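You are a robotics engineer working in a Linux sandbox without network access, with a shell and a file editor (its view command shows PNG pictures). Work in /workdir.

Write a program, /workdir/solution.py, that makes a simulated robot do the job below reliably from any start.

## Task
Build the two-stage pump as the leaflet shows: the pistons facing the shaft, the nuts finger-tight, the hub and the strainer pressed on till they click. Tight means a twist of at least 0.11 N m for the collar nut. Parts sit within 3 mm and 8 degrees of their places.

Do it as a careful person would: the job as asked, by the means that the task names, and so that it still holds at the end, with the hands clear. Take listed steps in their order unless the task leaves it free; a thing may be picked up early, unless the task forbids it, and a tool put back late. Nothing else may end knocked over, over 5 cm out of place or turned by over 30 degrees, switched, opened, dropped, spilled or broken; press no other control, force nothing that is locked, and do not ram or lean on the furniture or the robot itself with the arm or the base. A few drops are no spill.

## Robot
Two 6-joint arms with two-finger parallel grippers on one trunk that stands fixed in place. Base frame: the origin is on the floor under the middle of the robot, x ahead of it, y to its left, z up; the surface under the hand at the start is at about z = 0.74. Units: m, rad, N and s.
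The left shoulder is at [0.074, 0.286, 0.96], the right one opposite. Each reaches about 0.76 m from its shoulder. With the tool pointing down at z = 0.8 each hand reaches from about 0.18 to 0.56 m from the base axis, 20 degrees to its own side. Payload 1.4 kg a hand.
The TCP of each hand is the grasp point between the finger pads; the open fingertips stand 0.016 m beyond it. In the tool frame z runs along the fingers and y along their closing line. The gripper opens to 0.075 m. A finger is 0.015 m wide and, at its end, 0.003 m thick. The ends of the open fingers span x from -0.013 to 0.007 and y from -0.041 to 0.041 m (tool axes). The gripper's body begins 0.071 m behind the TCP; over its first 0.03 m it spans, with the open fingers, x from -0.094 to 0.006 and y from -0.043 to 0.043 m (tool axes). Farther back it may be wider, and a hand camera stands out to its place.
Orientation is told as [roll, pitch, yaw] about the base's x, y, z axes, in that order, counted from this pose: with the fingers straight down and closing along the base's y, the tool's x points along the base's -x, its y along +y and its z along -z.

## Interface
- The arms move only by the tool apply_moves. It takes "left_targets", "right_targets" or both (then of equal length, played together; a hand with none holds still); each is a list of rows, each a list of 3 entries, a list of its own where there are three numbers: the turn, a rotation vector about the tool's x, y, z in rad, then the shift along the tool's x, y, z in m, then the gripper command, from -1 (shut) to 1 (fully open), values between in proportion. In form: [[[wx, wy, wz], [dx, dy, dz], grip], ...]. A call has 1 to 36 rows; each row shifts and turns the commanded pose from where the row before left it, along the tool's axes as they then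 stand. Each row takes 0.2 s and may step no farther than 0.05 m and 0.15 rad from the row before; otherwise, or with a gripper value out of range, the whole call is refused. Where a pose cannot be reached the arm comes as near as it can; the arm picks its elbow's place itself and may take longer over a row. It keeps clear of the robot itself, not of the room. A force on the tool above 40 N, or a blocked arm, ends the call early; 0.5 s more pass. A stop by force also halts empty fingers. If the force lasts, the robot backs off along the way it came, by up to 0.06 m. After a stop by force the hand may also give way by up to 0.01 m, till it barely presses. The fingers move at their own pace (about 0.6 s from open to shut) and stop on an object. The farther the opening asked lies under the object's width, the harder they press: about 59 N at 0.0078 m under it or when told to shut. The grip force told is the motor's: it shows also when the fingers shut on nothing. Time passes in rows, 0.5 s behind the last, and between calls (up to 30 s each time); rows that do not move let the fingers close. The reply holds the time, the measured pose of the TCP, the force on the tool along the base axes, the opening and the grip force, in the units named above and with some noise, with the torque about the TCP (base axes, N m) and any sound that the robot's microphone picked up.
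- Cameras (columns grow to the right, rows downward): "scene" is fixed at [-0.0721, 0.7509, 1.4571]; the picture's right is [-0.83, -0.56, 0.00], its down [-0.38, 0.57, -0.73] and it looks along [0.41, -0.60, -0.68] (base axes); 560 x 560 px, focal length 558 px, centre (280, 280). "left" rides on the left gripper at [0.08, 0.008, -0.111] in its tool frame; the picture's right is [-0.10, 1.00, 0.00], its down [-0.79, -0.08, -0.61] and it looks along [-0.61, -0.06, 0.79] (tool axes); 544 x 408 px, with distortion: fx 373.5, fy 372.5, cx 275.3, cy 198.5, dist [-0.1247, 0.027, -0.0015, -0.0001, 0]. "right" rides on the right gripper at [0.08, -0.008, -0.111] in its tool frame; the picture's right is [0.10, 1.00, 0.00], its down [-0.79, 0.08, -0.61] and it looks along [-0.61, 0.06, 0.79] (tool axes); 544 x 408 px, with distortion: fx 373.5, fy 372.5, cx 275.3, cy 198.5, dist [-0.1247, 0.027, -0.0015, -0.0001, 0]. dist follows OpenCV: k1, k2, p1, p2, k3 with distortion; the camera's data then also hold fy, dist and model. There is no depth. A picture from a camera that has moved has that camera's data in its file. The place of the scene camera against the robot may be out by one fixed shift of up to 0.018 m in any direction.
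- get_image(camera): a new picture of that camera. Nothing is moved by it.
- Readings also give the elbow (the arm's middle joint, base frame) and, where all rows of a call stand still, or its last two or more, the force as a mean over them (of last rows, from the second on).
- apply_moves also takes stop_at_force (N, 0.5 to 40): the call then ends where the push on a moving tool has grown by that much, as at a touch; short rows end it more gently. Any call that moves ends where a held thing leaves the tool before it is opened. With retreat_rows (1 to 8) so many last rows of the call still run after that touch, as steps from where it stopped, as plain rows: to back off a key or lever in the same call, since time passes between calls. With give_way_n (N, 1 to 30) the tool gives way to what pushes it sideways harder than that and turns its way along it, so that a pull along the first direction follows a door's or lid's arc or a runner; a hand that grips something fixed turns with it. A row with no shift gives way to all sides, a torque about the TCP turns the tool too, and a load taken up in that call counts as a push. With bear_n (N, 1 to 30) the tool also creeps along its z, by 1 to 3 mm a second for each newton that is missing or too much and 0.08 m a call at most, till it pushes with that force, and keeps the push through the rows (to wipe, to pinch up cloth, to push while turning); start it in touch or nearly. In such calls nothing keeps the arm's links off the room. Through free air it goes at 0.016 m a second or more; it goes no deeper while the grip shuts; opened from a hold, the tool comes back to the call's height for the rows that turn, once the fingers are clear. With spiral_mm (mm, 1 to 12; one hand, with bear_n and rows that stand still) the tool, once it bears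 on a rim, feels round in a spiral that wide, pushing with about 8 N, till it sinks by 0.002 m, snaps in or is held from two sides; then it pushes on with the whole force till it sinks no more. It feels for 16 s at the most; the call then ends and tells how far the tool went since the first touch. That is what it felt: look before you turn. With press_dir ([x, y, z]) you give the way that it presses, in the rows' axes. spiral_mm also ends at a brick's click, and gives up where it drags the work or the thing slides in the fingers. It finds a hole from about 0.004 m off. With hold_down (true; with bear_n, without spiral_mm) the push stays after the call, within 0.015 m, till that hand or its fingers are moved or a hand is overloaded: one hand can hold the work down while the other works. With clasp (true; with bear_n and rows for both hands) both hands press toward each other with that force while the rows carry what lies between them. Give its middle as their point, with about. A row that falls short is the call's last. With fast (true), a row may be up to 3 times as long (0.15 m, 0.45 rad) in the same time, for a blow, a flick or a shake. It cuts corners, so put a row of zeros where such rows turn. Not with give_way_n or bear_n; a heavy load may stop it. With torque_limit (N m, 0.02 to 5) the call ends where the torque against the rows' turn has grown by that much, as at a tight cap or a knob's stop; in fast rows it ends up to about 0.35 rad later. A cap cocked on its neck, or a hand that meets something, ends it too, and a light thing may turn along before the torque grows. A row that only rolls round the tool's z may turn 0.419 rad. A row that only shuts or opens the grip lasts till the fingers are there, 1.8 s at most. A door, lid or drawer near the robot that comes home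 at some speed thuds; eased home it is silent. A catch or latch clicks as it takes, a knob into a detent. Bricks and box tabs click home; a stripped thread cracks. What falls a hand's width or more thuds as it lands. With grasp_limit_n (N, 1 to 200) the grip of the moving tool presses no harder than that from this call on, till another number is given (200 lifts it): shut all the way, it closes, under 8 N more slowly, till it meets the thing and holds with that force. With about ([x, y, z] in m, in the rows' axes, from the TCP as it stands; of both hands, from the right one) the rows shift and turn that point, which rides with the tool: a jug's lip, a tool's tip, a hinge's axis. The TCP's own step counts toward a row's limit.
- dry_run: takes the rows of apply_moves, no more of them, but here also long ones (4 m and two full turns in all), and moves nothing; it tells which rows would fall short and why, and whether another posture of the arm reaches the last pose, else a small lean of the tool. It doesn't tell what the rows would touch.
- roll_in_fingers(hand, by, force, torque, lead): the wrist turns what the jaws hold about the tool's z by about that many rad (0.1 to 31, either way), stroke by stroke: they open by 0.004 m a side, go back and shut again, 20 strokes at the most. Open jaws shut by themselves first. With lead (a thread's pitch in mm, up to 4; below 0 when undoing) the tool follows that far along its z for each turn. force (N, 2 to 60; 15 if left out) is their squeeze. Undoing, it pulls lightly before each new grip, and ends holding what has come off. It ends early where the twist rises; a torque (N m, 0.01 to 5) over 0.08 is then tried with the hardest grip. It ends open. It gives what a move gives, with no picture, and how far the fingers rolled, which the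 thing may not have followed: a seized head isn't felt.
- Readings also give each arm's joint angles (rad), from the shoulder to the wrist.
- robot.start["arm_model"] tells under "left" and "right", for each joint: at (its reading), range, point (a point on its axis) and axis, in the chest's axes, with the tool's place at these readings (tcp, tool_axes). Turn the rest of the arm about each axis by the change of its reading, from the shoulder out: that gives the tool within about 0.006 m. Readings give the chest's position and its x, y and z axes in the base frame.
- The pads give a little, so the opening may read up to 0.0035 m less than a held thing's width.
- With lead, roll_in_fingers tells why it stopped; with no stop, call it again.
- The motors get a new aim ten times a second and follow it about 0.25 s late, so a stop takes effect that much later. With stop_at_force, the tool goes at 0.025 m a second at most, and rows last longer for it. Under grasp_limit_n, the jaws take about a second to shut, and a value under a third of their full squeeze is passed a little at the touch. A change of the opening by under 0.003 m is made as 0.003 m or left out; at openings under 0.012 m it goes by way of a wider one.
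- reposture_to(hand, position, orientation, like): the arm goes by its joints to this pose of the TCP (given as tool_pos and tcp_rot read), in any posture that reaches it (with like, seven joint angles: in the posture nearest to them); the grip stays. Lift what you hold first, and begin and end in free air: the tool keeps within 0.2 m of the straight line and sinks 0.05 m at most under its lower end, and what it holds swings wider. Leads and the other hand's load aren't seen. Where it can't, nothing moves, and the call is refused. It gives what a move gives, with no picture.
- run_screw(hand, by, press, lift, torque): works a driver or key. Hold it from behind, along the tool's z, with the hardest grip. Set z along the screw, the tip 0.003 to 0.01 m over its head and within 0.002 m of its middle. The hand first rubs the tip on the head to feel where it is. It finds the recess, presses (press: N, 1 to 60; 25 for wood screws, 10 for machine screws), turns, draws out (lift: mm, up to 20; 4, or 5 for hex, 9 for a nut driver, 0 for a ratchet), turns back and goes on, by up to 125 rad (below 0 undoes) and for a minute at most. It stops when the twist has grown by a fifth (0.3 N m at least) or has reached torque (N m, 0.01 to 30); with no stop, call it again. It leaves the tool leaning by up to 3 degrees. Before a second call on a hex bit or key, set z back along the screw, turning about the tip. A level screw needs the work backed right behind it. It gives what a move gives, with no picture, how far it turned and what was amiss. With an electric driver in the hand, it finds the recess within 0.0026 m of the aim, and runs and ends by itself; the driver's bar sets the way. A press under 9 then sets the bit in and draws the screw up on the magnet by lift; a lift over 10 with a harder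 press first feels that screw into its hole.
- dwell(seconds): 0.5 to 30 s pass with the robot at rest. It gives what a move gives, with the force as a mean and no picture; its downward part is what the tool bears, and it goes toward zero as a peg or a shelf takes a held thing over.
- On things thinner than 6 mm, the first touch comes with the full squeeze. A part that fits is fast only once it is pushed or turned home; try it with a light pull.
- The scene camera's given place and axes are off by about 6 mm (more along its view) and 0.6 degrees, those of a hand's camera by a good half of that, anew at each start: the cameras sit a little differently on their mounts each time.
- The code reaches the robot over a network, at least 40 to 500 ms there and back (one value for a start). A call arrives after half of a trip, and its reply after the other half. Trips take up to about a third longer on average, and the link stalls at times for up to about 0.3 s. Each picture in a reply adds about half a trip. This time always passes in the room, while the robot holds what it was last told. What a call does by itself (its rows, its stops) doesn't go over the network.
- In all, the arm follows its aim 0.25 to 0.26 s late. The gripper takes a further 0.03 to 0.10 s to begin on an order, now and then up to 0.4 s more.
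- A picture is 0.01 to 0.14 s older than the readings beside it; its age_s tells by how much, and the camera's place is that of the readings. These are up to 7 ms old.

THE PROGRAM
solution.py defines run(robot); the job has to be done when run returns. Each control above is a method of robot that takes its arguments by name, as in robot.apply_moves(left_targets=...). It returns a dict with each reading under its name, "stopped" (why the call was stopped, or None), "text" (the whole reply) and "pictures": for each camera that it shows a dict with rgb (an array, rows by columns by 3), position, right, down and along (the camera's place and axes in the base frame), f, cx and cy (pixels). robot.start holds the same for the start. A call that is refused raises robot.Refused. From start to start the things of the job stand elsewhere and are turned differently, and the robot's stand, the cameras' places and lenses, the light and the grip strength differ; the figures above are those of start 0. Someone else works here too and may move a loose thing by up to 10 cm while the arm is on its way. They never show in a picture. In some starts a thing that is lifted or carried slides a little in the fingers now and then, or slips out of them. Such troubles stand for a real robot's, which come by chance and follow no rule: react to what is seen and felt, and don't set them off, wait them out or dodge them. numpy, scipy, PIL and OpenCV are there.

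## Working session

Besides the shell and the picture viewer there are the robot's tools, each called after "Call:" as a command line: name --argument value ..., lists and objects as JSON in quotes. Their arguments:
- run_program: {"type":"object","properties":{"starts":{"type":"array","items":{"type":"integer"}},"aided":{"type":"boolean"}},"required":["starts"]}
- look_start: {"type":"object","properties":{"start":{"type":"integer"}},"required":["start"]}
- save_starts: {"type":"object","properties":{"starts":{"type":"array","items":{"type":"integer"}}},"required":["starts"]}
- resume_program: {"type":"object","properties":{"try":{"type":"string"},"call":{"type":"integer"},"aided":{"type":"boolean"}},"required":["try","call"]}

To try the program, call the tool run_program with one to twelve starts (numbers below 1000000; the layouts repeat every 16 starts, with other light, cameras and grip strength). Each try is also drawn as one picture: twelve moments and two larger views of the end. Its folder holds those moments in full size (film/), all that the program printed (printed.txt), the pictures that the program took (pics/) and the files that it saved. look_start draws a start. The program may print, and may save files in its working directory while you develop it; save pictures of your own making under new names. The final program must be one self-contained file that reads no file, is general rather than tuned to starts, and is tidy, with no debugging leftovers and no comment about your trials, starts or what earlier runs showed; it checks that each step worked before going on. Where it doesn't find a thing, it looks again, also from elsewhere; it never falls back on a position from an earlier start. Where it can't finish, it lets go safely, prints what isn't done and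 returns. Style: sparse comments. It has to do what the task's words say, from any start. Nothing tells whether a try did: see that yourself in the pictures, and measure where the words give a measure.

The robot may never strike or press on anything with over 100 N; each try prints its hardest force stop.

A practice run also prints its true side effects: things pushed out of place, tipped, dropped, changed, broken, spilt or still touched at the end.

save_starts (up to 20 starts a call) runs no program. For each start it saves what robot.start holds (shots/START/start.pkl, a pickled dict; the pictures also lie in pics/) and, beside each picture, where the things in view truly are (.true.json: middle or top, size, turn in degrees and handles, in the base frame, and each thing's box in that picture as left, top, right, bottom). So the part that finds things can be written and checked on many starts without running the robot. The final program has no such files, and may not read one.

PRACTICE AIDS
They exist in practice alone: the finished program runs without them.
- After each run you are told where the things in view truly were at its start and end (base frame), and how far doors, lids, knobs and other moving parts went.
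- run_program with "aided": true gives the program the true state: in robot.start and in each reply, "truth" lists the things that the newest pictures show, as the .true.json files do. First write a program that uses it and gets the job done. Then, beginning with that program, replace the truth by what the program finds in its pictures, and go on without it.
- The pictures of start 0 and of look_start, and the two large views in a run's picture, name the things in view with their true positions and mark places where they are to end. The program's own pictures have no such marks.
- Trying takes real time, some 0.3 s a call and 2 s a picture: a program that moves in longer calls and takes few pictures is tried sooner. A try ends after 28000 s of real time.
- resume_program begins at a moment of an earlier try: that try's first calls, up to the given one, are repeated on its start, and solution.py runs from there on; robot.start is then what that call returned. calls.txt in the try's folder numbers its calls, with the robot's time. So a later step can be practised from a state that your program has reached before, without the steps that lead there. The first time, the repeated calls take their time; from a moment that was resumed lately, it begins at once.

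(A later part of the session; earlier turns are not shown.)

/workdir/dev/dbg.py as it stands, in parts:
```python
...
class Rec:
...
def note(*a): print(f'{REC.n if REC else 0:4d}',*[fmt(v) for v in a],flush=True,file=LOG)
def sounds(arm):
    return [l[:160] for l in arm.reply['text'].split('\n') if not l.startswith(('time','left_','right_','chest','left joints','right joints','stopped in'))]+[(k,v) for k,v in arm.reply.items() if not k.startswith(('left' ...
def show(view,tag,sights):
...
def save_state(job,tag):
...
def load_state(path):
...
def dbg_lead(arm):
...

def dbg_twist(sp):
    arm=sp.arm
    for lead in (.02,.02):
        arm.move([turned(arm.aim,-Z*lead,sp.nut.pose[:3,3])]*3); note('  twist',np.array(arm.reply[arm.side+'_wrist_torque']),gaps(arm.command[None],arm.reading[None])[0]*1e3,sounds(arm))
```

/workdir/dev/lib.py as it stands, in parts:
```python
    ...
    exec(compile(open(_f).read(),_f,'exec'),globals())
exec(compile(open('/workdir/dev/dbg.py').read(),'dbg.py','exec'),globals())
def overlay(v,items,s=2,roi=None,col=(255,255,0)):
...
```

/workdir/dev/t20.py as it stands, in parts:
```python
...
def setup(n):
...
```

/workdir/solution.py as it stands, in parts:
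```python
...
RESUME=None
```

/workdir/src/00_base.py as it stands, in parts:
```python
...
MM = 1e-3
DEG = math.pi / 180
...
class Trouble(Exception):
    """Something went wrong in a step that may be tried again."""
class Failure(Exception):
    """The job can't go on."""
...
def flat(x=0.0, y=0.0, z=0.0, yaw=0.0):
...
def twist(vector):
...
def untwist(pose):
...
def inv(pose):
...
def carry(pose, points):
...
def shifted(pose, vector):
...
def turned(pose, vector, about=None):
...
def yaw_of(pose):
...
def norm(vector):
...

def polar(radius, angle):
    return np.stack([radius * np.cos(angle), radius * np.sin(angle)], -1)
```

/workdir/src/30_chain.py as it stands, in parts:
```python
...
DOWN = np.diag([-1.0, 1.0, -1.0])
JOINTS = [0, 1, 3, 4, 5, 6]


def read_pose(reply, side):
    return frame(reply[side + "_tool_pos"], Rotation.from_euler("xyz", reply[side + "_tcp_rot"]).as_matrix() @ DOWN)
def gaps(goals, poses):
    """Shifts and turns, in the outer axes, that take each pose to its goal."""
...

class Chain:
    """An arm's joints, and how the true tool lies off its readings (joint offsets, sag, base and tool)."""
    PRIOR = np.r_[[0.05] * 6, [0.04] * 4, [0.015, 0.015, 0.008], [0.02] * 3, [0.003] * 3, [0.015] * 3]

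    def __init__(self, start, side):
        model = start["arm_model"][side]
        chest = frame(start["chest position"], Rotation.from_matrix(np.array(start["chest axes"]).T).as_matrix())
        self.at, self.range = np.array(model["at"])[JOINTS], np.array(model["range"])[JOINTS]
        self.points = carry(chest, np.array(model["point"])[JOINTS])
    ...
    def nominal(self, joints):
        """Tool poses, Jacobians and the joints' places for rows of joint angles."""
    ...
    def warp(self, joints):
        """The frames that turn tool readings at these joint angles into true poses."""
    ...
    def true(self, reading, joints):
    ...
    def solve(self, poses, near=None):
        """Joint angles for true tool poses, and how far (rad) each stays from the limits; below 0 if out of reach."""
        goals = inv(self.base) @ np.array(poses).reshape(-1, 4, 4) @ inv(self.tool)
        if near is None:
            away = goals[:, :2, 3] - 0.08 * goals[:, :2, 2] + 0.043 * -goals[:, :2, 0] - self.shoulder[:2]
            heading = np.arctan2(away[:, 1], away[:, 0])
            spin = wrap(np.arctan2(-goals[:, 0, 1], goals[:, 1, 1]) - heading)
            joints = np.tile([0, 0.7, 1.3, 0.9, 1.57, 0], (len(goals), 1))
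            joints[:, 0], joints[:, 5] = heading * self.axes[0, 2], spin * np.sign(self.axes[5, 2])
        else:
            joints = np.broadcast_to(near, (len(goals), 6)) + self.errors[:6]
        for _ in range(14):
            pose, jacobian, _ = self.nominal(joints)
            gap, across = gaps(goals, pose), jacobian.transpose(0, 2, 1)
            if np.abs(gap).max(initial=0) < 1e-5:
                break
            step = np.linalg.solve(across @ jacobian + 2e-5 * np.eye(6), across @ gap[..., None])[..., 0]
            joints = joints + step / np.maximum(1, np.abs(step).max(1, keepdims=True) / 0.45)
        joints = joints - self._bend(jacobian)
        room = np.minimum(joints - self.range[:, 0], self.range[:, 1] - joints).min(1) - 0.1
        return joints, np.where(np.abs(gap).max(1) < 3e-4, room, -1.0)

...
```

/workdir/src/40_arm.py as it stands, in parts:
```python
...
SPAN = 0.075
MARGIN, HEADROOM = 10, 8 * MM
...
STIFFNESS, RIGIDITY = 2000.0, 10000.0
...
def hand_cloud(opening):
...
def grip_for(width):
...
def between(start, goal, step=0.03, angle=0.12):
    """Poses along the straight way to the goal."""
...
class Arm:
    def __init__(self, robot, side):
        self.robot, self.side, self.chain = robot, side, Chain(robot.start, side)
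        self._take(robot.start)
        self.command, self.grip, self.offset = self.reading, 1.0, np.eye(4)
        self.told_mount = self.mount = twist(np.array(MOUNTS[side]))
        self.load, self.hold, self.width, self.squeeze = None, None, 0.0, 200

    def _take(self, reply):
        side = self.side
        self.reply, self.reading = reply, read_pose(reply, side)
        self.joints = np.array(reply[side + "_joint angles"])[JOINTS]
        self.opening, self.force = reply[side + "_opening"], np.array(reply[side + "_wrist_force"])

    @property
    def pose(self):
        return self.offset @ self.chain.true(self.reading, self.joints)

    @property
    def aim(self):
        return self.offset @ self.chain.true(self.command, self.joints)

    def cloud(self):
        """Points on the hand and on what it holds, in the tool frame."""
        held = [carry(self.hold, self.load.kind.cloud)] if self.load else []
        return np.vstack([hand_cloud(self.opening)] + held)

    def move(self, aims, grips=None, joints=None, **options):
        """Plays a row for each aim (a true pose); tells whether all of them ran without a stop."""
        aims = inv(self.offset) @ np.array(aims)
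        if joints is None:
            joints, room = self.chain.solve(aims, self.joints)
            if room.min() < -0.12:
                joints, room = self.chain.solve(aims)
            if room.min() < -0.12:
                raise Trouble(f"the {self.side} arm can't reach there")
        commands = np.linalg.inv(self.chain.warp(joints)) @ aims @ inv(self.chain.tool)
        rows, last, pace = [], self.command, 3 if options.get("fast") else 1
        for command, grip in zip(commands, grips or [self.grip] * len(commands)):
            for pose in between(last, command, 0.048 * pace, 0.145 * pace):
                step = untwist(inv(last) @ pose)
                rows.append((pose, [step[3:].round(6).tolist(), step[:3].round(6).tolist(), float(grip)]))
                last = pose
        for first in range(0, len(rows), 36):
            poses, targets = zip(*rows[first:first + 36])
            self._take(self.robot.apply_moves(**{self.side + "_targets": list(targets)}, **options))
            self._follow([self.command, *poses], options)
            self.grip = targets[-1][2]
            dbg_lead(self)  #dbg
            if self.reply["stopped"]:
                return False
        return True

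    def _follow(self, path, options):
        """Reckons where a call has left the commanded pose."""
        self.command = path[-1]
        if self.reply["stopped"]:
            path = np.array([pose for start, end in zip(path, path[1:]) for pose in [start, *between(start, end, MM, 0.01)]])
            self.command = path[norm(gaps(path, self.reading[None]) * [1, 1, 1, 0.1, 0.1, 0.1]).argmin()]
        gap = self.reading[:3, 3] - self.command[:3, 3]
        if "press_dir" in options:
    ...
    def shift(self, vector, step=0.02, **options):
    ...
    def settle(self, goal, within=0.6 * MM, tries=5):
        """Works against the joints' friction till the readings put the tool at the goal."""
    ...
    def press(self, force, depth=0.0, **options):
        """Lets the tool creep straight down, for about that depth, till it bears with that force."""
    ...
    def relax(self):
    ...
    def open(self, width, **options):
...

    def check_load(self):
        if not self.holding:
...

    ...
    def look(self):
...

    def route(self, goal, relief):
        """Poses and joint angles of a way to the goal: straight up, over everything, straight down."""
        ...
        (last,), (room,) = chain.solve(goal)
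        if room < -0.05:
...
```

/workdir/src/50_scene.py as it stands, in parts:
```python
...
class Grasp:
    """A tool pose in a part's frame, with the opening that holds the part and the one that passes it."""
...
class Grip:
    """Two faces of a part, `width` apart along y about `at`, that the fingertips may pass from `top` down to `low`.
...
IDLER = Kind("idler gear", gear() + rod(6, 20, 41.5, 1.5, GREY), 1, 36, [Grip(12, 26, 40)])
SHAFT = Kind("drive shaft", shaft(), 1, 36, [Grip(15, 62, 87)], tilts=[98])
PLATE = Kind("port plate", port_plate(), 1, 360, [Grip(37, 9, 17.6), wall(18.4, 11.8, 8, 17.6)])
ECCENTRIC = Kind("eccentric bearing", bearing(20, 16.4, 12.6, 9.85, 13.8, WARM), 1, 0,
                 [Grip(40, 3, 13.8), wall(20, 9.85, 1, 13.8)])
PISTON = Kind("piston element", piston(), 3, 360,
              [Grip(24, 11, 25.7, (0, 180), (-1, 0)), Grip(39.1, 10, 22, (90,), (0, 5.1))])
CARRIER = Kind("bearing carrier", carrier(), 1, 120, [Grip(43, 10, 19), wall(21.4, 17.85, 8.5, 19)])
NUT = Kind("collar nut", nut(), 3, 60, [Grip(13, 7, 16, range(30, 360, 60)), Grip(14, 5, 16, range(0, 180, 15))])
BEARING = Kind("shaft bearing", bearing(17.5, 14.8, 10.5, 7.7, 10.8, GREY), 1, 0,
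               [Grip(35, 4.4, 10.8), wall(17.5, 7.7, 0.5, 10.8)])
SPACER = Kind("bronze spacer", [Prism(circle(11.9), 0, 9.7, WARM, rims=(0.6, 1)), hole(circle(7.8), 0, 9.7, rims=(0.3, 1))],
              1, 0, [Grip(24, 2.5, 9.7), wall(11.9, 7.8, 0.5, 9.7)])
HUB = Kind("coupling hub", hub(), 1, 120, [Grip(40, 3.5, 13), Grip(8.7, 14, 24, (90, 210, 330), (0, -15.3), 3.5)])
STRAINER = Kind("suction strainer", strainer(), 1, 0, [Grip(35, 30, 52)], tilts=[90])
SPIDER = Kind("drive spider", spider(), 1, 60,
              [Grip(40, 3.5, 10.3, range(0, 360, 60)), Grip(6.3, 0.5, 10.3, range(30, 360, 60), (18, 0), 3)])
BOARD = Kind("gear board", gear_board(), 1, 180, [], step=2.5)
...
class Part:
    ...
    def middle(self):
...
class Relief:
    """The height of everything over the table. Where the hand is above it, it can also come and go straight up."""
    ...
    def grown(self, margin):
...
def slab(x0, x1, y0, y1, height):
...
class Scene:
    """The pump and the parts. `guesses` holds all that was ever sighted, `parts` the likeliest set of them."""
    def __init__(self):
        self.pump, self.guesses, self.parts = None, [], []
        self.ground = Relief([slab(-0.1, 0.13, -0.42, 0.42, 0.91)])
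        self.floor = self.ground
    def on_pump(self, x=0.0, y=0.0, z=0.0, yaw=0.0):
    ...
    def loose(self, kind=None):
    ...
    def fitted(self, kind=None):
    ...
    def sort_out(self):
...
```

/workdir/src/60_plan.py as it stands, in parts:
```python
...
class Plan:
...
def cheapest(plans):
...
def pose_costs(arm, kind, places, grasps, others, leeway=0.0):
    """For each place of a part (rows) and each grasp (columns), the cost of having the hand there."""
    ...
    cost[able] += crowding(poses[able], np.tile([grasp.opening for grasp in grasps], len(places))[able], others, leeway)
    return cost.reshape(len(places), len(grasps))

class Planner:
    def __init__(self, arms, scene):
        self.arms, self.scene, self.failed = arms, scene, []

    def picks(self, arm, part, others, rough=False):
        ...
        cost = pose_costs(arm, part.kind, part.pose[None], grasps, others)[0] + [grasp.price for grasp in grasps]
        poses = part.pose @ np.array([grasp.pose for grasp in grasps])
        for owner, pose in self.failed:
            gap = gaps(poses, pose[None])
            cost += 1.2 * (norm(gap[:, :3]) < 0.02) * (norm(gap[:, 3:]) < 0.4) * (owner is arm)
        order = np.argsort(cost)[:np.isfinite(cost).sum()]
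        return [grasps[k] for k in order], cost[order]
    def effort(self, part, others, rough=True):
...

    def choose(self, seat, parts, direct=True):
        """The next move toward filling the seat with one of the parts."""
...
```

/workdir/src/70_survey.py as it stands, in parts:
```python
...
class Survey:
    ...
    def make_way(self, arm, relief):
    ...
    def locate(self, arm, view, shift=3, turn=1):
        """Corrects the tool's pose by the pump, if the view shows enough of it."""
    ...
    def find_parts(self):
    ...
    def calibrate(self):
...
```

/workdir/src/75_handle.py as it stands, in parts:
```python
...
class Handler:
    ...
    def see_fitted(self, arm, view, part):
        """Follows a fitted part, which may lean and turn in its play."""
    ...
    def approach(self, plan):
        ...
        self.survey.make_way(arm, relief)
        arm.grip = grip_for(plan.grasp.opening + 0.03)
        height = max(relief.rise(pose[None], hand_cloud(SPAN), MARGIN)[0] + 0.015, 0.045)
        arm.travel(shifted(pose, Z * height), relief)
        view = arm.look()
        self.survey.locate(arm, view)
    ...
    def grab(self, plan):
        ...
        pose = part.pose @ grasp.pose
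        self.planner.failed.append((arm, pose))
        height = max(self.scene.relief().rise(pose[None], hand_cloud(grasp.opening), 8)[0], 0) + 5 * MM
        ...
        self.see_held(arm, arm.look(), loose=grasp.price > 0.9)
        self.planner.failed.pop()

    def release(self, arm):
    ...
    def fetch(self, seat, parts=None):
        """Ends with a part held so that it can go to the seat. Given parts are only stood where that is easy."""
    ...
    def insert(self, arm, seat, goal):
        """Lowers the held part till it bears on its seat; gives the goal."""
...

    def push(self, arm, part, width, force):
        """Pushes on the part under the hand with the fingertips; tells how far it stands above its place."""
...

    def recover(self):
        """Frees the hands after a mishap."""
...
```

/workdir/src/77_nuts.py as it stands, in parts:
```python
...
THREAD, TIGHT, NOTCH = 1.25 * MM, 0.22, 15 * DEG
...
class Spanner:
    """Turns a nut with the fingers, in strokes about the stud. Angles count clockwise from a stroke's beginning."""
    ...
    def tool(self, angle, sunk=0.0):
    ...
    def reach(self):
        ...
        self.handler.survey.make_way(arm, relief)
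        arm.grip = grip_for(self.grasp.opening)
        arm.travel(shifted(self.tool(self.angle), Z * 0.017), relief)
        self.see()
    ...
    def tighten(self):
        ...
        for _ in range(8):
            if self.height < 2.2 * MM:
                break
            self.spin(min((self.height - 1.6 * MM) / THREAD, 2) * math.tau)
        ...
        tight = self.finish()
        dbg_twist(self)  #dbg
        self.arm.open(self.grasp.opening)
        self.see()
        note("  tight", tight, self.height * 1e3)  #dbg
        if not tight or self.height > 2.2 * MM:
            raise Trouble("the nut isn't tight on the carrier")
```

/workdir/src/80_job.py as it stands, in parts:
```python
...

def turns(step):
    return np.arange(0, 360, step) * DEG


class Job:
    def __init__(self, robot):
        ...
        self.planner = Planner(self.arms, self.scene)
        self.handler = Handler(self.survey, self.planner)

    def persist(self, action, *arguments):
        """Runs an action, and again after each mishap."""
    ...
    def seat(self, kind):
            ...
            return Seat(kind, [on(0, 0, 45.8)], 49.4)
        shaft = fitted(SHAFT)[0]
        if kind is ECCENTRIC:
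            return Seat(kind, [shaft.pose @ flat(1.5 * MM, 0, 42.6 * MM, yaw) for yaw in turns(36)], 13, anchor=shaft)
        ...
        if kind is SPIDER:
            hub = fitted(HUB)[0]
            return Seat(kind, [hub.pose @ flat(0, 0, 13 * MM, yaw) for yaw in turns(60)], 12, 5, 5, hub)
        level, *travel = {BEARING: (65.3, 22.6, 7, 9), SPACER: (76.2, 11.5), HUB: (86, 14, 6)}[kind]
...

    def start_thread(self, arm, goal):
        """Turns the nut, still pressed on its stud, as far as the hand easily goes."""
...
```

```bash
cd /workdir; cat > dev/ed.py <<'P'
import os
def sub(f,a,b):
    f='/workdir/src/'+f if not f.startswith(('dev','/')) else os.path.join('/workdir',f)
    s=open(f).read(); assert s.count(a)==1,(f,s.count(a),a); open(f,'w').write(s.replace(a,b))
def span(f,a,b,new):
    f='/workdir/src/'+f if not f.startswith(('dev','/')) else os.path.join('/workdir',f)
    s=open(f).read(); assert s.count(a)==1,(f,s.count(a),a); i=s.index(a); j=s.index(b,i) if b else len(s); open(f,'w').write(s[:i]+new+s[j:])
P
cd dev; python - <<'P'
from ed import *
sub('30_chain.py','''JOINTS = [0, 1, 3, 4, 5, 6]
''','''JOINTS = [0, 1, 3, 4, 5, 6]
HAND_CORNERS = np.array([(x, y * side, z) for x, y, z in ((88, 0, -124), (0, 42, 0), (0, 53, -53), (-83, 54, -67))
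                         for side in (1, -1)]) * MM
''')
sub('30_chain.py','''class Chain:''','''def trunk_gaps(readings):
    """How far the hand's corners stay beside and above the trunk's plate, and off the shoulders."""
    x, y, z = np.moveaxis(HAND_CORNERS @ readings[:, :3, :3].transpose(0, 2, 1) + readings[:, None, :3, 3], -1, 0)
    return np.maximum(x - 0.172, np.abs(y) - 0.451), z - 0.877, np.hypot(x - 0.06, np.abs(y) - 0.3) - 0.068


class Chain:''')
sub('30_chain.py','''        return joints, np.where(np.abs(gap).max(1) < 3e-4, room, -1.0)''','''        beside, above, off = trunk_gaps(self.nominal(joints)[0])
        room = np.minimum(room, 8 * np.minimum(np.maximum(beside, above), off).min(1) + 0.04)
        return joints, np.where(np.abs(gap).max(1) < 3e-4, room, -1.0)''')
sub('40_arm.py','''        self._take(robot.start)
''','''        self.heard, self.failures = "", []
        self._take(robot.start)
''')
sub('40_arm.py','''        self.opening, self.force = reply[side + "_opening"], np.array(reply[side + "_wrist_force"])
''','''        self.opening, self.force = reply[side + "_opening"], np.array(reply[side + "_wrist_force"])
        self.heard += str(reply.get("heard", ""))
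''')
sub('40_arm.py','''            if room.min() < -0.12:
                raise Trouble(f"the {self.side} arm can't reach there")
        commands''','''            if room.min() < -0.12:
                self.fall_short(aims[-1])
        commands''')
sub('40_arm.py','''            dbg_lead(self)  #dbg
            if self.reply["stopped"]:
                return False
        return True
''','''            dbg_lead(self)  #dbg
            if "out of reach" in self.reply["text"]:
                self.command = self.reading
                self.fall_short(aims[-1])
            if self.reply["stopped"]:
                return False
        return True

    def fall_short(self, goal):
        self.failures.append(goal)
        raise Trouble(f"the {self.side} arm can't reach there")
''')
span('40_arm.py','    def route(self',None,'''    def route(self, goal, relief, cloud):
        """Poses and joint angles of a way to the goal: straight up, over everything, straight down.
        Also tells how many of them lead up."""
        chain, start = self.chain, self.chain.true(self.command, self.joints)
        (last,), (room,) = chain.solve(goal)
        (first,), (cramped,) = chain.solve(start, self.joints)
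        for tuck in (0, 0.3, 0.6, 1) if room > -0.05 else ():
            shares = np.linspace(0, 1, int(np.abs(last - first).max() / 0.09 + 14 * tuck) + 3)[:, None]
            joints = first + (last - first) * shares
            joints[:, 1:5] += tuck * np.sin(math.pi * shares) * ([0.25, 1.45, 1.2, 1.57] - joints[:, 1:5])
            readings = chain.nominal(joints)[0]
            poses = chain.warp(joints) @ readings @ chain.tool
            poses[0], poses[-1] = start, goal
            beside, above, _ = trunk_gaps(readings)
            rise = np.maximum(relief.rise(poses, cloud, MARGIN), np.where(beside < 0.012, -above, -1).max(1))
            rise = maximum_filter1d(np.maximum(rise + HEADROOM, 0), 3)
            for k in range(len(rise)):
                rise = np.maximum(rise, rise[k] - 0.02 * np.abs(np.arange(len(rise)) - k))
            poses[:, 2, 3] += rise
            up, down = between(start, poses[0], 0.02), between(poses[-1], goal, 0.02)
            poses = np.array(up + list(poses) + [poses[-1]] + down)
            joints = np.vstack([[first] * len(up), joints, [last] * (len(down) + 1)])
            joints, room = chain.solve(poses, joints)
            if room.min() > max(min(cramped - 0.01, -0.07), -0.3):
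                return poses, joints, len(up) + 1
        self.fall_short(goal)

    def travel(self, goal, relief, opening=None):
        """Goes to the goal; the fingers take a new opening once they are clear of everything."""
        self.offset, cloud, grip = np.eye(4), self.cloud(), self.grip
        if opening is not None:
            cloud, grip = np.vstack([cloud, hand_cloud(min(opening, SPAN))]), grip_for(opening)
        poses, joints, rising = self.route(goal, relief, cloud)
        grips = [self.grip] * rising + [grip] * (len(poses) - rising)
        if self.move(poses, grips, joints) and norm(self.gap(goal)[:3]) > 0.012:
            self.move([self.aim] * 3)
        if self.reply["stopped"] or norm(self.gap(goal)[:3]) > 0.025:
            self.command = self.reading
            raise Trouble(f"the {self.side} arm didn't arrive")
        self.command = self.command @ twist(untwist(inv(self.command) @ self.reading) * 0.3)
''')
sub('50_scene.py','slab(-0.1, 0.13, -0.42, 0.42, 0.91)','slab(-0.1, 0.155, -0.435, 0.435, 0.845)')
sub('60_plan.py','''    return cost.reshape(len(places), len(grasps))''','''    for failure in arm.failures:
        gap = gaps(poses[able], failure[None])
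        cost[able] += 1.2 * (norm(gap[:, :2]) < 0.02) * (norm(gap[:, 3:]) < 0.4)
    return cost.reshape(len(places), len(grasps))''')
sub('60_plan.py','self.arms, self.scene, self.failed = arms, scene, []','self.arms, self.scene = arms, scene')
span('60_plan.py','        poses = part.pose @ np.array([grasp.pose for grasp in grasps])\n        for owner','        order = np.argsort','')
sub('60_plan.py','''    def choose(self''','''    def shut_in(self):
        """The loose parts that would be hard to take once the pump has grown."""
        grid = slab(-0.06, 0.06, -0.06, 0.06, 0.103)
        built = [carry(self.scene.pump, grid[norm(grid[:, :2]) < 0.06]), carry(self.scene.on_pump(z=107), HUB.skin)]
        for part in self.scene.loose():
            now = self.scene.relief([part])
            later = Relief(built, now)
            if part.kind not in (BOARD, IDLER, SHAFT) and self.effort(part, later, False) > 3:
                if self.effort(part, later) > max(self.effort(part, now) + 1, 4):
                    yield part

    def choose(self''')
sub('75_handle.py','''        arm.grip = grip_for(plan.grasp.opening + 0.03)
''','')
sub('75_handle.py','arm.travel(shifted(pose, Z * height), relief)\n        view','arm.travel(shifted(pose, Z * height), relief, plan.grasp.opening + 0.03)\n        view')
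sub('75_handle.py','self.planner.failed.append((arm, pose))','arm.failures.append(pose)')
sub('75_handle.py','self.planner.failed.pop()','arm.failures.pop()')
span('75_handle.py','    def push(self','    def recover','''    def push(self, part, width, force):
        """Pushes on a fitted part with the fingertips `width` apart; tells how far above its place it stays."""
        top, others = part.kind.height / MM, self.scene.relief([part])
        grasps = [grasp for pitch in (0, 7, 14, 20, 26, 32, 40)
                  for grasp in Grip(width, top, top + 8, slack=0).grasps(turns(15), pitch * DEG)]
        poses, plans = part.pose @ np.array([grasp.pose for grasp in grasps]), []
        for arm in self.arms:
            cost = pose_costs(arm, part.kind, part.pose[None], grasps, others)[0] + 0.3 * norm(gaps(poses, arm.pose[None]))
            plans.append(Plan(cost.min(), arm, part, grasps[cost.argmin()], poses[cost.argmin()]))
        if not (plan := cheapest(plans)):
            raise Failure(f"no hand has room to push the {part.kind.name} home")
        arm, relief, above = plan.arm, self.scene.relief(), shifted(plan.goal, Z * 0.012)
        self.survey.make_way(arm, relief)
        arm.travel(above, relief, width * MM)
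        self.survey.locate(arm, arm.look())
        arm.settle(above, MM, 3)
        arm.press(force, 0.012)
        height = max(arm.force[2], 0) / RIGIDITY - arm.gap(plan.goal)[2]
        note("  pushed", height * 1e3, arm.force, sounds(arm))  #dbg
        arm.relax()
        arm.shift(Z * 0.015)
        return height

''')
sub('77_nuts.py','''        arm.grip = grip_for(self.grasp.opening)
        arm.travel(shifted(self.tool(self.angle), Z * 0.017), relief)''','''        arm.travel(shifted(self.tool(self.angle), Z * 0.017), relief, self.grasp.opening)''')
sub('77_nuts.py','''        dbg_twist(self)  #dbg
''','')
sub('77_nuts.py','''        note("  tight",''','''        self.arm.shift(Z * 0.017)
        note("  tight",''')
sub('77_nuts.py','''            if self.height < 2.2 * MM:
                break''','''            if self.height < 2.4 * MM:
                break''')
sub('77_nuts.py','if not tight or self.height > 2.2 * MM','if not tight or self.height > 3 * MM')
sub('00_base.py','''def polar(radius''','''def turns(step):
    return np.arange(0, 360, step) * DEG


def polar(radius''')
span('80_job.py','def turns(step)','class Job','''STEPS = [IDLER, SHAFT, PLATE, ECCENTRIC, PISTON, PISTON, PISTON, CARRIER, NUT, NUT, NUT,
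         BEARING, SPACER, HUB, STRAINER, SPIDER]
SNAPPING = (HUB, STRAINER)


''')
sub('80_job.py','''        self.handler = Handler(self.survey, self.planner)
''','''        self.handler = Handler(self.survey, self.planner)
        self.done = 0
''')
span('80_job.py','        shaft = fitted(SHAFT)[0]\n','        if kind is ECCENTRIC','''        shaft = (fitted(SHAFT) + [Part(SHAFT, on(z=21))])[0]
''')
sub('80_job.py','''            hub = fitted(HUB)[0]
''','''            hub = (fitted(HUB) + [Part(HUB, on(z=107))])[0]
''')
span('80_job.py','    def start_thread',None,'''    def gather(self, part):
        if part in self.scene.loose():
            self.handler.fetch(self.seat(part.kind), [part])

    def start_thread(self, arm, goal):
        """Turns the nut, still pressed on its stud, as far as the hand easily goes; gives its pose."""
        steps = [-Z * k * NOTCH for k in range(1, 5)]
        cost = pose_costs(arm, NUT, np.array([turned(arm.pose @ arm.hold, step) for step in steps]),
                          [Grasp(inv(arm.hold), 0.013, 0.021)], self.scene.relief([arm.load]))[:, 0]
        aims = [turned(arm.aim, step, goal[:3, 3]) for step, able in zip(steps, np.cumprod(cost < 6)) if able]
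        if aims:
            arm.move(aims, torque_limit=TIGHT)
        return flat(*goal[:2, 3], goal[2, 3] + self.handler.height(arm, goal), yaw_of(arm.pose @ arm.hold))

    def install(self, kind):
        """Puts a part in its place; gives it, and whether it has clicked."""
        handler, seat = self.handler, self.seat(kind)
        plan = handler.fetch(seat)
        arm, part = plan.arm, plan.part
        arm.heard = ""
        goal = handler.insert(arm, seat, plan.goal)
        if kind is NUT:
            goal = self.start_thread(arm, goal)
        for force in (28, 30, 30) if kind in SNAPPING else () if kind is NUT else (10,):
            arm.press(force, 0.01 * (kind in SNAPPING))
            note("  home", handler.height(arm, goal) * 1e3, arm.force, sounds(arm))  #dbg
            if arm.clicked:
                break
        handler.release(arm)
        part.pose, part.fitted = goal, True
        self.scene.sort_out()
        return part, arm

    def inspect(self, part, arm):
        self.handler.show(arm, part)

    def tighten(self, nut):
        Spanner(self.handler, nut, self.scene.on_pump(z=86)[2, 3]).tighten()

    def push_home(self, part):
        width, force = {BEARING: (22, 12), SPIDER: (8, 14), HUB: (22, 30), STRAINER: (12, 30)}[part.kind]
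        if self.handler.push(part, width, force) > 2.5 * MM:
            raise Trouble(f"the {part.kind.name} isn't home")

    def step(self, kind):
        part, arm = self.persist(self.install, kind)
        if kind is NUT:
            self.persist(self.tighten, part)
        elif kind in (BEARING, SPIDER) or kind in SNAPPING and not arm.clicked:
            self.persist(self.push_home, part)
        else:
            self.persist(self.inspect, part, arm)

    def build(self):
        if self.scene.pump is None:  #dbg
            self.survey.calibrate()
            save_state(self, "cal")  #dbg
        if self.survey.views:  #dbg
            self.survey.find_parts()
            note([(p.kind.name, round(float(p.belief), 1)) for p in self.scene.parts])  #dbg
            save_state(self, "survey")  #dbg
        for part in list(self.planner.shut_in()) if self.done == 0 else ():
            self.persist(self.gather, part)
        for kind in STEPS[self.done:]:
            self.step(kind)
            self.done += 1
            save_state(self, str(self.done))  #dbg

    def clear_off(self):
        """Lets go of everything and takes both hands away from the work."""
        for arm in self.arms:
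            self.persist(self.survey.park, arm, self.scene.relief() if self.scene.pump is not None else self.survey.blanket)


def run(robot):
    job = Job(robot)
    job = dbg_start(job)  #dbg
    try:
        job.build()
        print("The pump is built.")
    except (Failure, Trouble, robot.Refused) as reason:
        print(f"Stopped: {reason}. Not done: {', '.join(kind.name for kind in STEPS[job.done:])}.")
    try:
        job.clear_off()
    except (Failure, robot.Refused) as reason:
        print(f"The hands can't be taken clear: {reason}.")
''')
sub('80_job.py','''    def inspect(self, part, arm):
        self.handler.show(arm, part)
''','''    def inspect(self, part, arm):
        arm.travel(arm.aim, self.scene.relief(), SPAN)
        view = arm.look()
        self.survey.locate(arm, view)
        self.handler.see_fitted(arm, view, part)
''')
sub('80_job.py','''        """Puts a part in its place; gives it, and whether it has clicked."""''','''        """Puts a part in its place; gives it and the arm that did."""''')
sub('40_arm.py','''    def check_load''','''    @property
    def clicked(self):
        return "snap" in self.heard or "click" in self.heard

    def check_load''')
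span('dev/dbg.py','def dbg_twist',None,'''def dbg_start(job):
    global REC,JOB
    REC=Rec(job.arms[0].robot)
    if RESUME:
        job=load_state(RESUME); job.done=getattr(job,'done',len(job.scene.fitted()))
        for a in job.arms: a.__dict__.setdefault('heard',''); a.__dict__.setdefault('failures',[])
        job.scene.ground=Scene().ground
    for a in job.arms: a.robot=REC
    JOB=job; return job
''')
sub('dev/dbg.py',"""'right joints','stopped in'))]+[(k,v) for k,v in arm.reply.items() if not k.startswith(('left','right','chest','time','text','stopped','pictures','truth'))]""","""'right joints','stopped in','stops so'))]""")
P
cd ..; ./mk dbg; cd dev; cat > t25.py <<'P'
from t20 import *
for n in range(16):
    arms,sc=setup(n); pl=Planner(arms,sc); s=''
    for p in sc.loose():
        if p.kind is not BOARD and p.middle[0]<.25:
            o=sc.relief([p]); s+=' | %s %s %.1f/%.1f'%(p.kind.name.split()[-1],(p.middle[:2]*1e3).round(),pl.effort(p,o,False),pl.effort(p,o))
    print(n,s,flush=True)
P
python t25.py
```

```text
2450 lines
0 
1  | element [211. 192.] 1.1/1.1 | bearing [ 238. -216.] 0.5/0.5
2  | strainer [245. 302.] 0.0/0.0
3  | gear [186. -61.] 0.8/0.8 | element [200.  45.] inf/1.6 | carrier [220. 134.] 0.5/0.5 | nut [ 231. -129.] 0.6/0.6
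4  | nut [ 236. -232.] 0.6/0.6
5  | shaft [211. -64.] 0.1/0.1 | element [ 215. -349.] 0.5/0.5 | nut [ 224. -244.] 0.6/0.6 | hub [ 247. -156.] 0.1/0.1
6 
7 
8 
9  | nut [232. 105.] 0.6/0.6
10 
11  | spider [ 198. -274.] 1.0/1.0 | strainer [214.  78.] 0.0/0.0
12 
13  | element [243. -84.] 0.5/0.5
14  | shaft [227. 158.] 0.0/0.0 | strainer [218.  28.] 0.1/0.1
15 
```

```bash
cd /workdir && ls && wc -l src/* && cat mk && cat src/80_job.py
```

```text
dev
mk
pics
runs
shots
solution.py
src
start0
tmp
   100 src/00_base.py
   210 src/10_shape.py
   183 src/20_view.py
   114 src/25_parts.py
   124 src/30_chain.py
   251 src/40_arm.py
   208 src/50_scene.py
   192 src/55_detect.py
   215 src/60_plan.py
   234 src/70_survey.py
   269 src/75_handle.py
   108 src/77_nuts.py
   145 src/80_job.py
  2353 total
#!/bin/bash
# ./mk [dbg DRIVER] [-r RUN:TAG]   or   ./mk final
cd /workdir; python - "$@" <<'P'
import glob,sys,re,symtable,builtins,pickle
a=sys.argv[1:]; res=None
if '-r' in a:
    i=a.index('-r'); run,tag=a[i+1].split(':'); del a[i:i+2]
    d=glob.glob('/workdir/runs/%s*'%(run if '_' in run else '%03d_'%int(run)))[0]; res=f'{d}/state_{tag}.pkl'
    print(d.split('/')[-1],[l for l in open(d+'/log.txt') if 'STATE %s '%tag in l])
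final=a==['final']
parts=[open(f).read().strip('\n') for f in sorted(glob.glob('src/*.py'))+([] if final else ['dev/%s.py'%x for x in a])]
s='\n\n\n'.join(parts)+'\n'
s=''.join(l for l in s.splitlines(True) if not l.rstrip().endswith('#dbg')) if final else s+'RESUME=%r\n'%res
t=symtable.symtable(s,'s','exec'); g={x.get_name() for x in t.get_symbols() if x.is_assigned() or x.is_imported()}|set(dir(builtins))|({'CALLS'} if not final else set())
def walk(t):
    for x in t.get_symbols():
        if x.is_global() and x.get_name() not in g and not x.is_declared_global() and x.get_name()!='JOB': print('UNDEFINED',t.get_name(),x.get_name())
    for c in t.get_children(): walk(c)
walk(t); open('solution.py','w').write(s); print(s.count('\n'),'lines')
P
# ---------------------------------------------------------------- the leaflet's steps

STEPS = [IDLER, SHAFT, PLATE, ECCENTRIC, PISTON, PISTON, PISTON, CARRIER, NUT, NUT, NUT,
         BEARING, SPACER, HUB, STRAINER, SPIDER]
SNAPPING = (HUB, STRAINER)


class Job:
    def __init__(self, robot):
        self.arms = [Arm(robot, side) for side in ("left", "right")]
        self.scene = Scene()
        self.survey = Survey(self.arms, self.scene)
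        self.planner = Planner(self.arms, self.scene)
        self.handler = Handler(self.survey, self.planner)
        self.done = 0

    def persist(self, action, *arguments):
        """Runs an action, and again after each mishap."""
        for _ in range(6):
            try:
                self.handler.recover()
                return action(*arguments)
            except Trouble as trouble:
                print(f"Trying again: {trouble}.")
                note("TROUBLE", trouble)  #dbg
                reason = trouble
        raise Failure(reason)

    def seat(self, kind):
        on, fitted = self.scene.on_pump, self.scene.fitted
        if kind is IDLER:
            return Seat(kind, [on(0, -30, 21, yaw) for yaw in turns(30)], 15)
        if kind is SHAFT:
            mesh = 18 * DEG - yaw_of(inv(self.scene.pump) @ fitted(IDLER)[0].pose)
            return Seat(kind, [on(0, 0, 21, mesh + yaw) for yaw in turns(36)], 15, anchor=fitted(IDLER)[0])
        if kind is PLATE:
            return Seat(kind, [on(0, 0, 45.8)], 49.4)
        shaft = (fitted(SHAFT) + [Part(SHAFT, on(z=21))])[0]
        if kind is ECCENTRIC:
            return Seat(kind, [shaft.pose @ flat(1.5 * MM, 0, 42.6 * MM, yaw) for yaw in turns(36)], 13, anchor=shaft)
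        if kind is PISTON:
            angle = STUDS[::-1][len(fitted(kind))]
            return Seat(kind, [on(*polar(STUD_RING, angle), 52.8, angle)], 42.4)
        if kind is CARRIER:
            return Seat(kind, [on(0, 0, 78.7, yaw) for yaw in turns(120)], 17)
        if kind is NUT:
            angle = STUDS[::-1][len(fitted(kind))]
            return Seat(kind, [on(*polar(STUD_RING, angle), 86, yaw) for yaw in turns(15)], 9, 6)
        if kind is STRAINER:
            return Seat(kind, [on(-88, 0, 32.6, yaw) for yaw in turns(15)], 13, 6)
        if kind is SPIDER:
            hub = (fitted(HUB) + [Part(HUB, on(z=107))])[0]
            return Seat(kind, [hub.pose @ flat(0, 0, 13 * MM, yaw) for yaw in turns(60)], 12, 5, 5, hub)
        level, *travel = {BEARING: (65.3, 22.6, 7, 9), SPACER: (76.2, 11.5), HUB: (86, 14, 6)}[kind]
        return Seat(kind, [shaft.pose @ flat(0, 0, level * MM, yaw) for yaw in turns(15)], *travel, anchor=shaft)

    def gather(self, part):
        if part in self.scene.loose():
            self.handler.fetch(self.seat(part.kind), [part])

    def start_thread(self, arm, goal):
        """Turns the nut, still pressed on its stud, as far as the hand easily goes; gives its pose."""
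        steps = [-Z * k * NOTCH for k in range(1, 5)]
        cost = pose_costs(arm, NUT, np.array([turned(arm.pose @ arm.hold, step) for step in steps]),
                          [Grasp(inv(arm.hold), 0.013, 0.021)], self.scene.relief([arm.load]))[:, 0]
        aims = [turned(arm.aim, step, goal[:3, 3]) for step, able in zip(steps, np.cumprod(cost < 6)) if able]
        if aims:
            arm.move(aims, torque_limit=TIGHT)
        return flat(*goal[:2, 3], goal[2, 3] + self.handler.height(arm, goal), yaw_of(arm.pose @ arm.hold))

    def install(self, kind):
        """Puts a part in its place; gives it and the arm that did."""
        handler, seat = self.handler, self.seat(kind)
        plan = handler.fetch(seat)
        arm, part = plan.arm, plan.part
        arm.heard = ""
        goal = handler.insert(arm, seat, plan.goal)
        if kind is NUT:
            goal = self.start_thread(arm, goal)
        for force in (28, 30, 30) if kind in SNAPPING else () if kind is NUT else (10,):
            arm.press(force, 0.01 * (kind in SNAPPING))
            note("  home", handler.height(arm, goal) * 1e3, arm.force, sounds(arm))  #dbg
            if arm.clicked:
                break
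        handler.release(arm)
        part.pose, part.fitted = goal, True
        self.scene.sort_out()
        return part, arm

    def inspect(self, part, arm):
        arm.travel(arm.aim, self.scene.relief(), SPAN)
        view = arm.look()
        self.survey.locate(arm, view)
        self.handler.see_fitted(arm, view, part)

    def tighten(self, nut):
        Spanner(self.handler, nut, self.scene.on_pump(z=86)[2, 3]).tighten()

    def push_home(self, part):
        width, force = {BEARING: (22, 12), SPIDER: (8, 14), HUB: (22, 30), STRAINER: (12, 30)}[part.kind]
        if self.handler.push(part, width, force) > 2.5 * MM:
            raise Trouble(f"the {part.kind.name} isn't home")

    def step(self, kind):
        part, arm = self.persist(self.install, kind)
        if kind is NUT:
            self.persist(self.tighten, part)
        elif kind in (BEARING, SPIDER) or kind in SNAPPING and not arm.clicked:
            self.persist(self.push_home, part)
        else:
            self.persist(self.inspect, part, arm)

    def build(self):
        if self.scene.pump is None:  #dbg
            self.survey.calibrate()
            save_state(self, "cal")  #dbg
        if self.survey.views:  #dbg
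            self.survey.find_parts()
            note([(p.kind.name, round(float(p.belief), 1)) for p in self.scene.parts])  #dbg
            save_state(self, "survey")  #dbg
        for part in list(self.planner.shut_in()) if self.done == 0 else ():
            self.persist(self.gather, part)
        for kind in STEPS[self.done:]:
            self.step(kind)
            self.done += 1
            save_state(self, str(self.done))  #dbg

    def clear_off(self):
        """Lets go of everything and takes both hands away from the work."""
        for arm in self.arms:
            self.persist(self.survey.park, arm, self.scene.relief() if self.scene.pump is not None else self.survey.blanket)


def run(robot):
    job = Job(robot)
    job = dbg_start(job)  #dbg
    try:
        job.build()
        print("The pump is built.")
    except (Failure, Trouble, robot.Refused) as reason:
        print(f"Stopped: {reason}. Not done: {', '.join(kind.name for kind in STEPS[job.done:])}.")
    try:
        job.clear_off()
    except (Failure, robot.Refused) as reason:
        print(f"The hands can't be taken clear: {reason}.")
```

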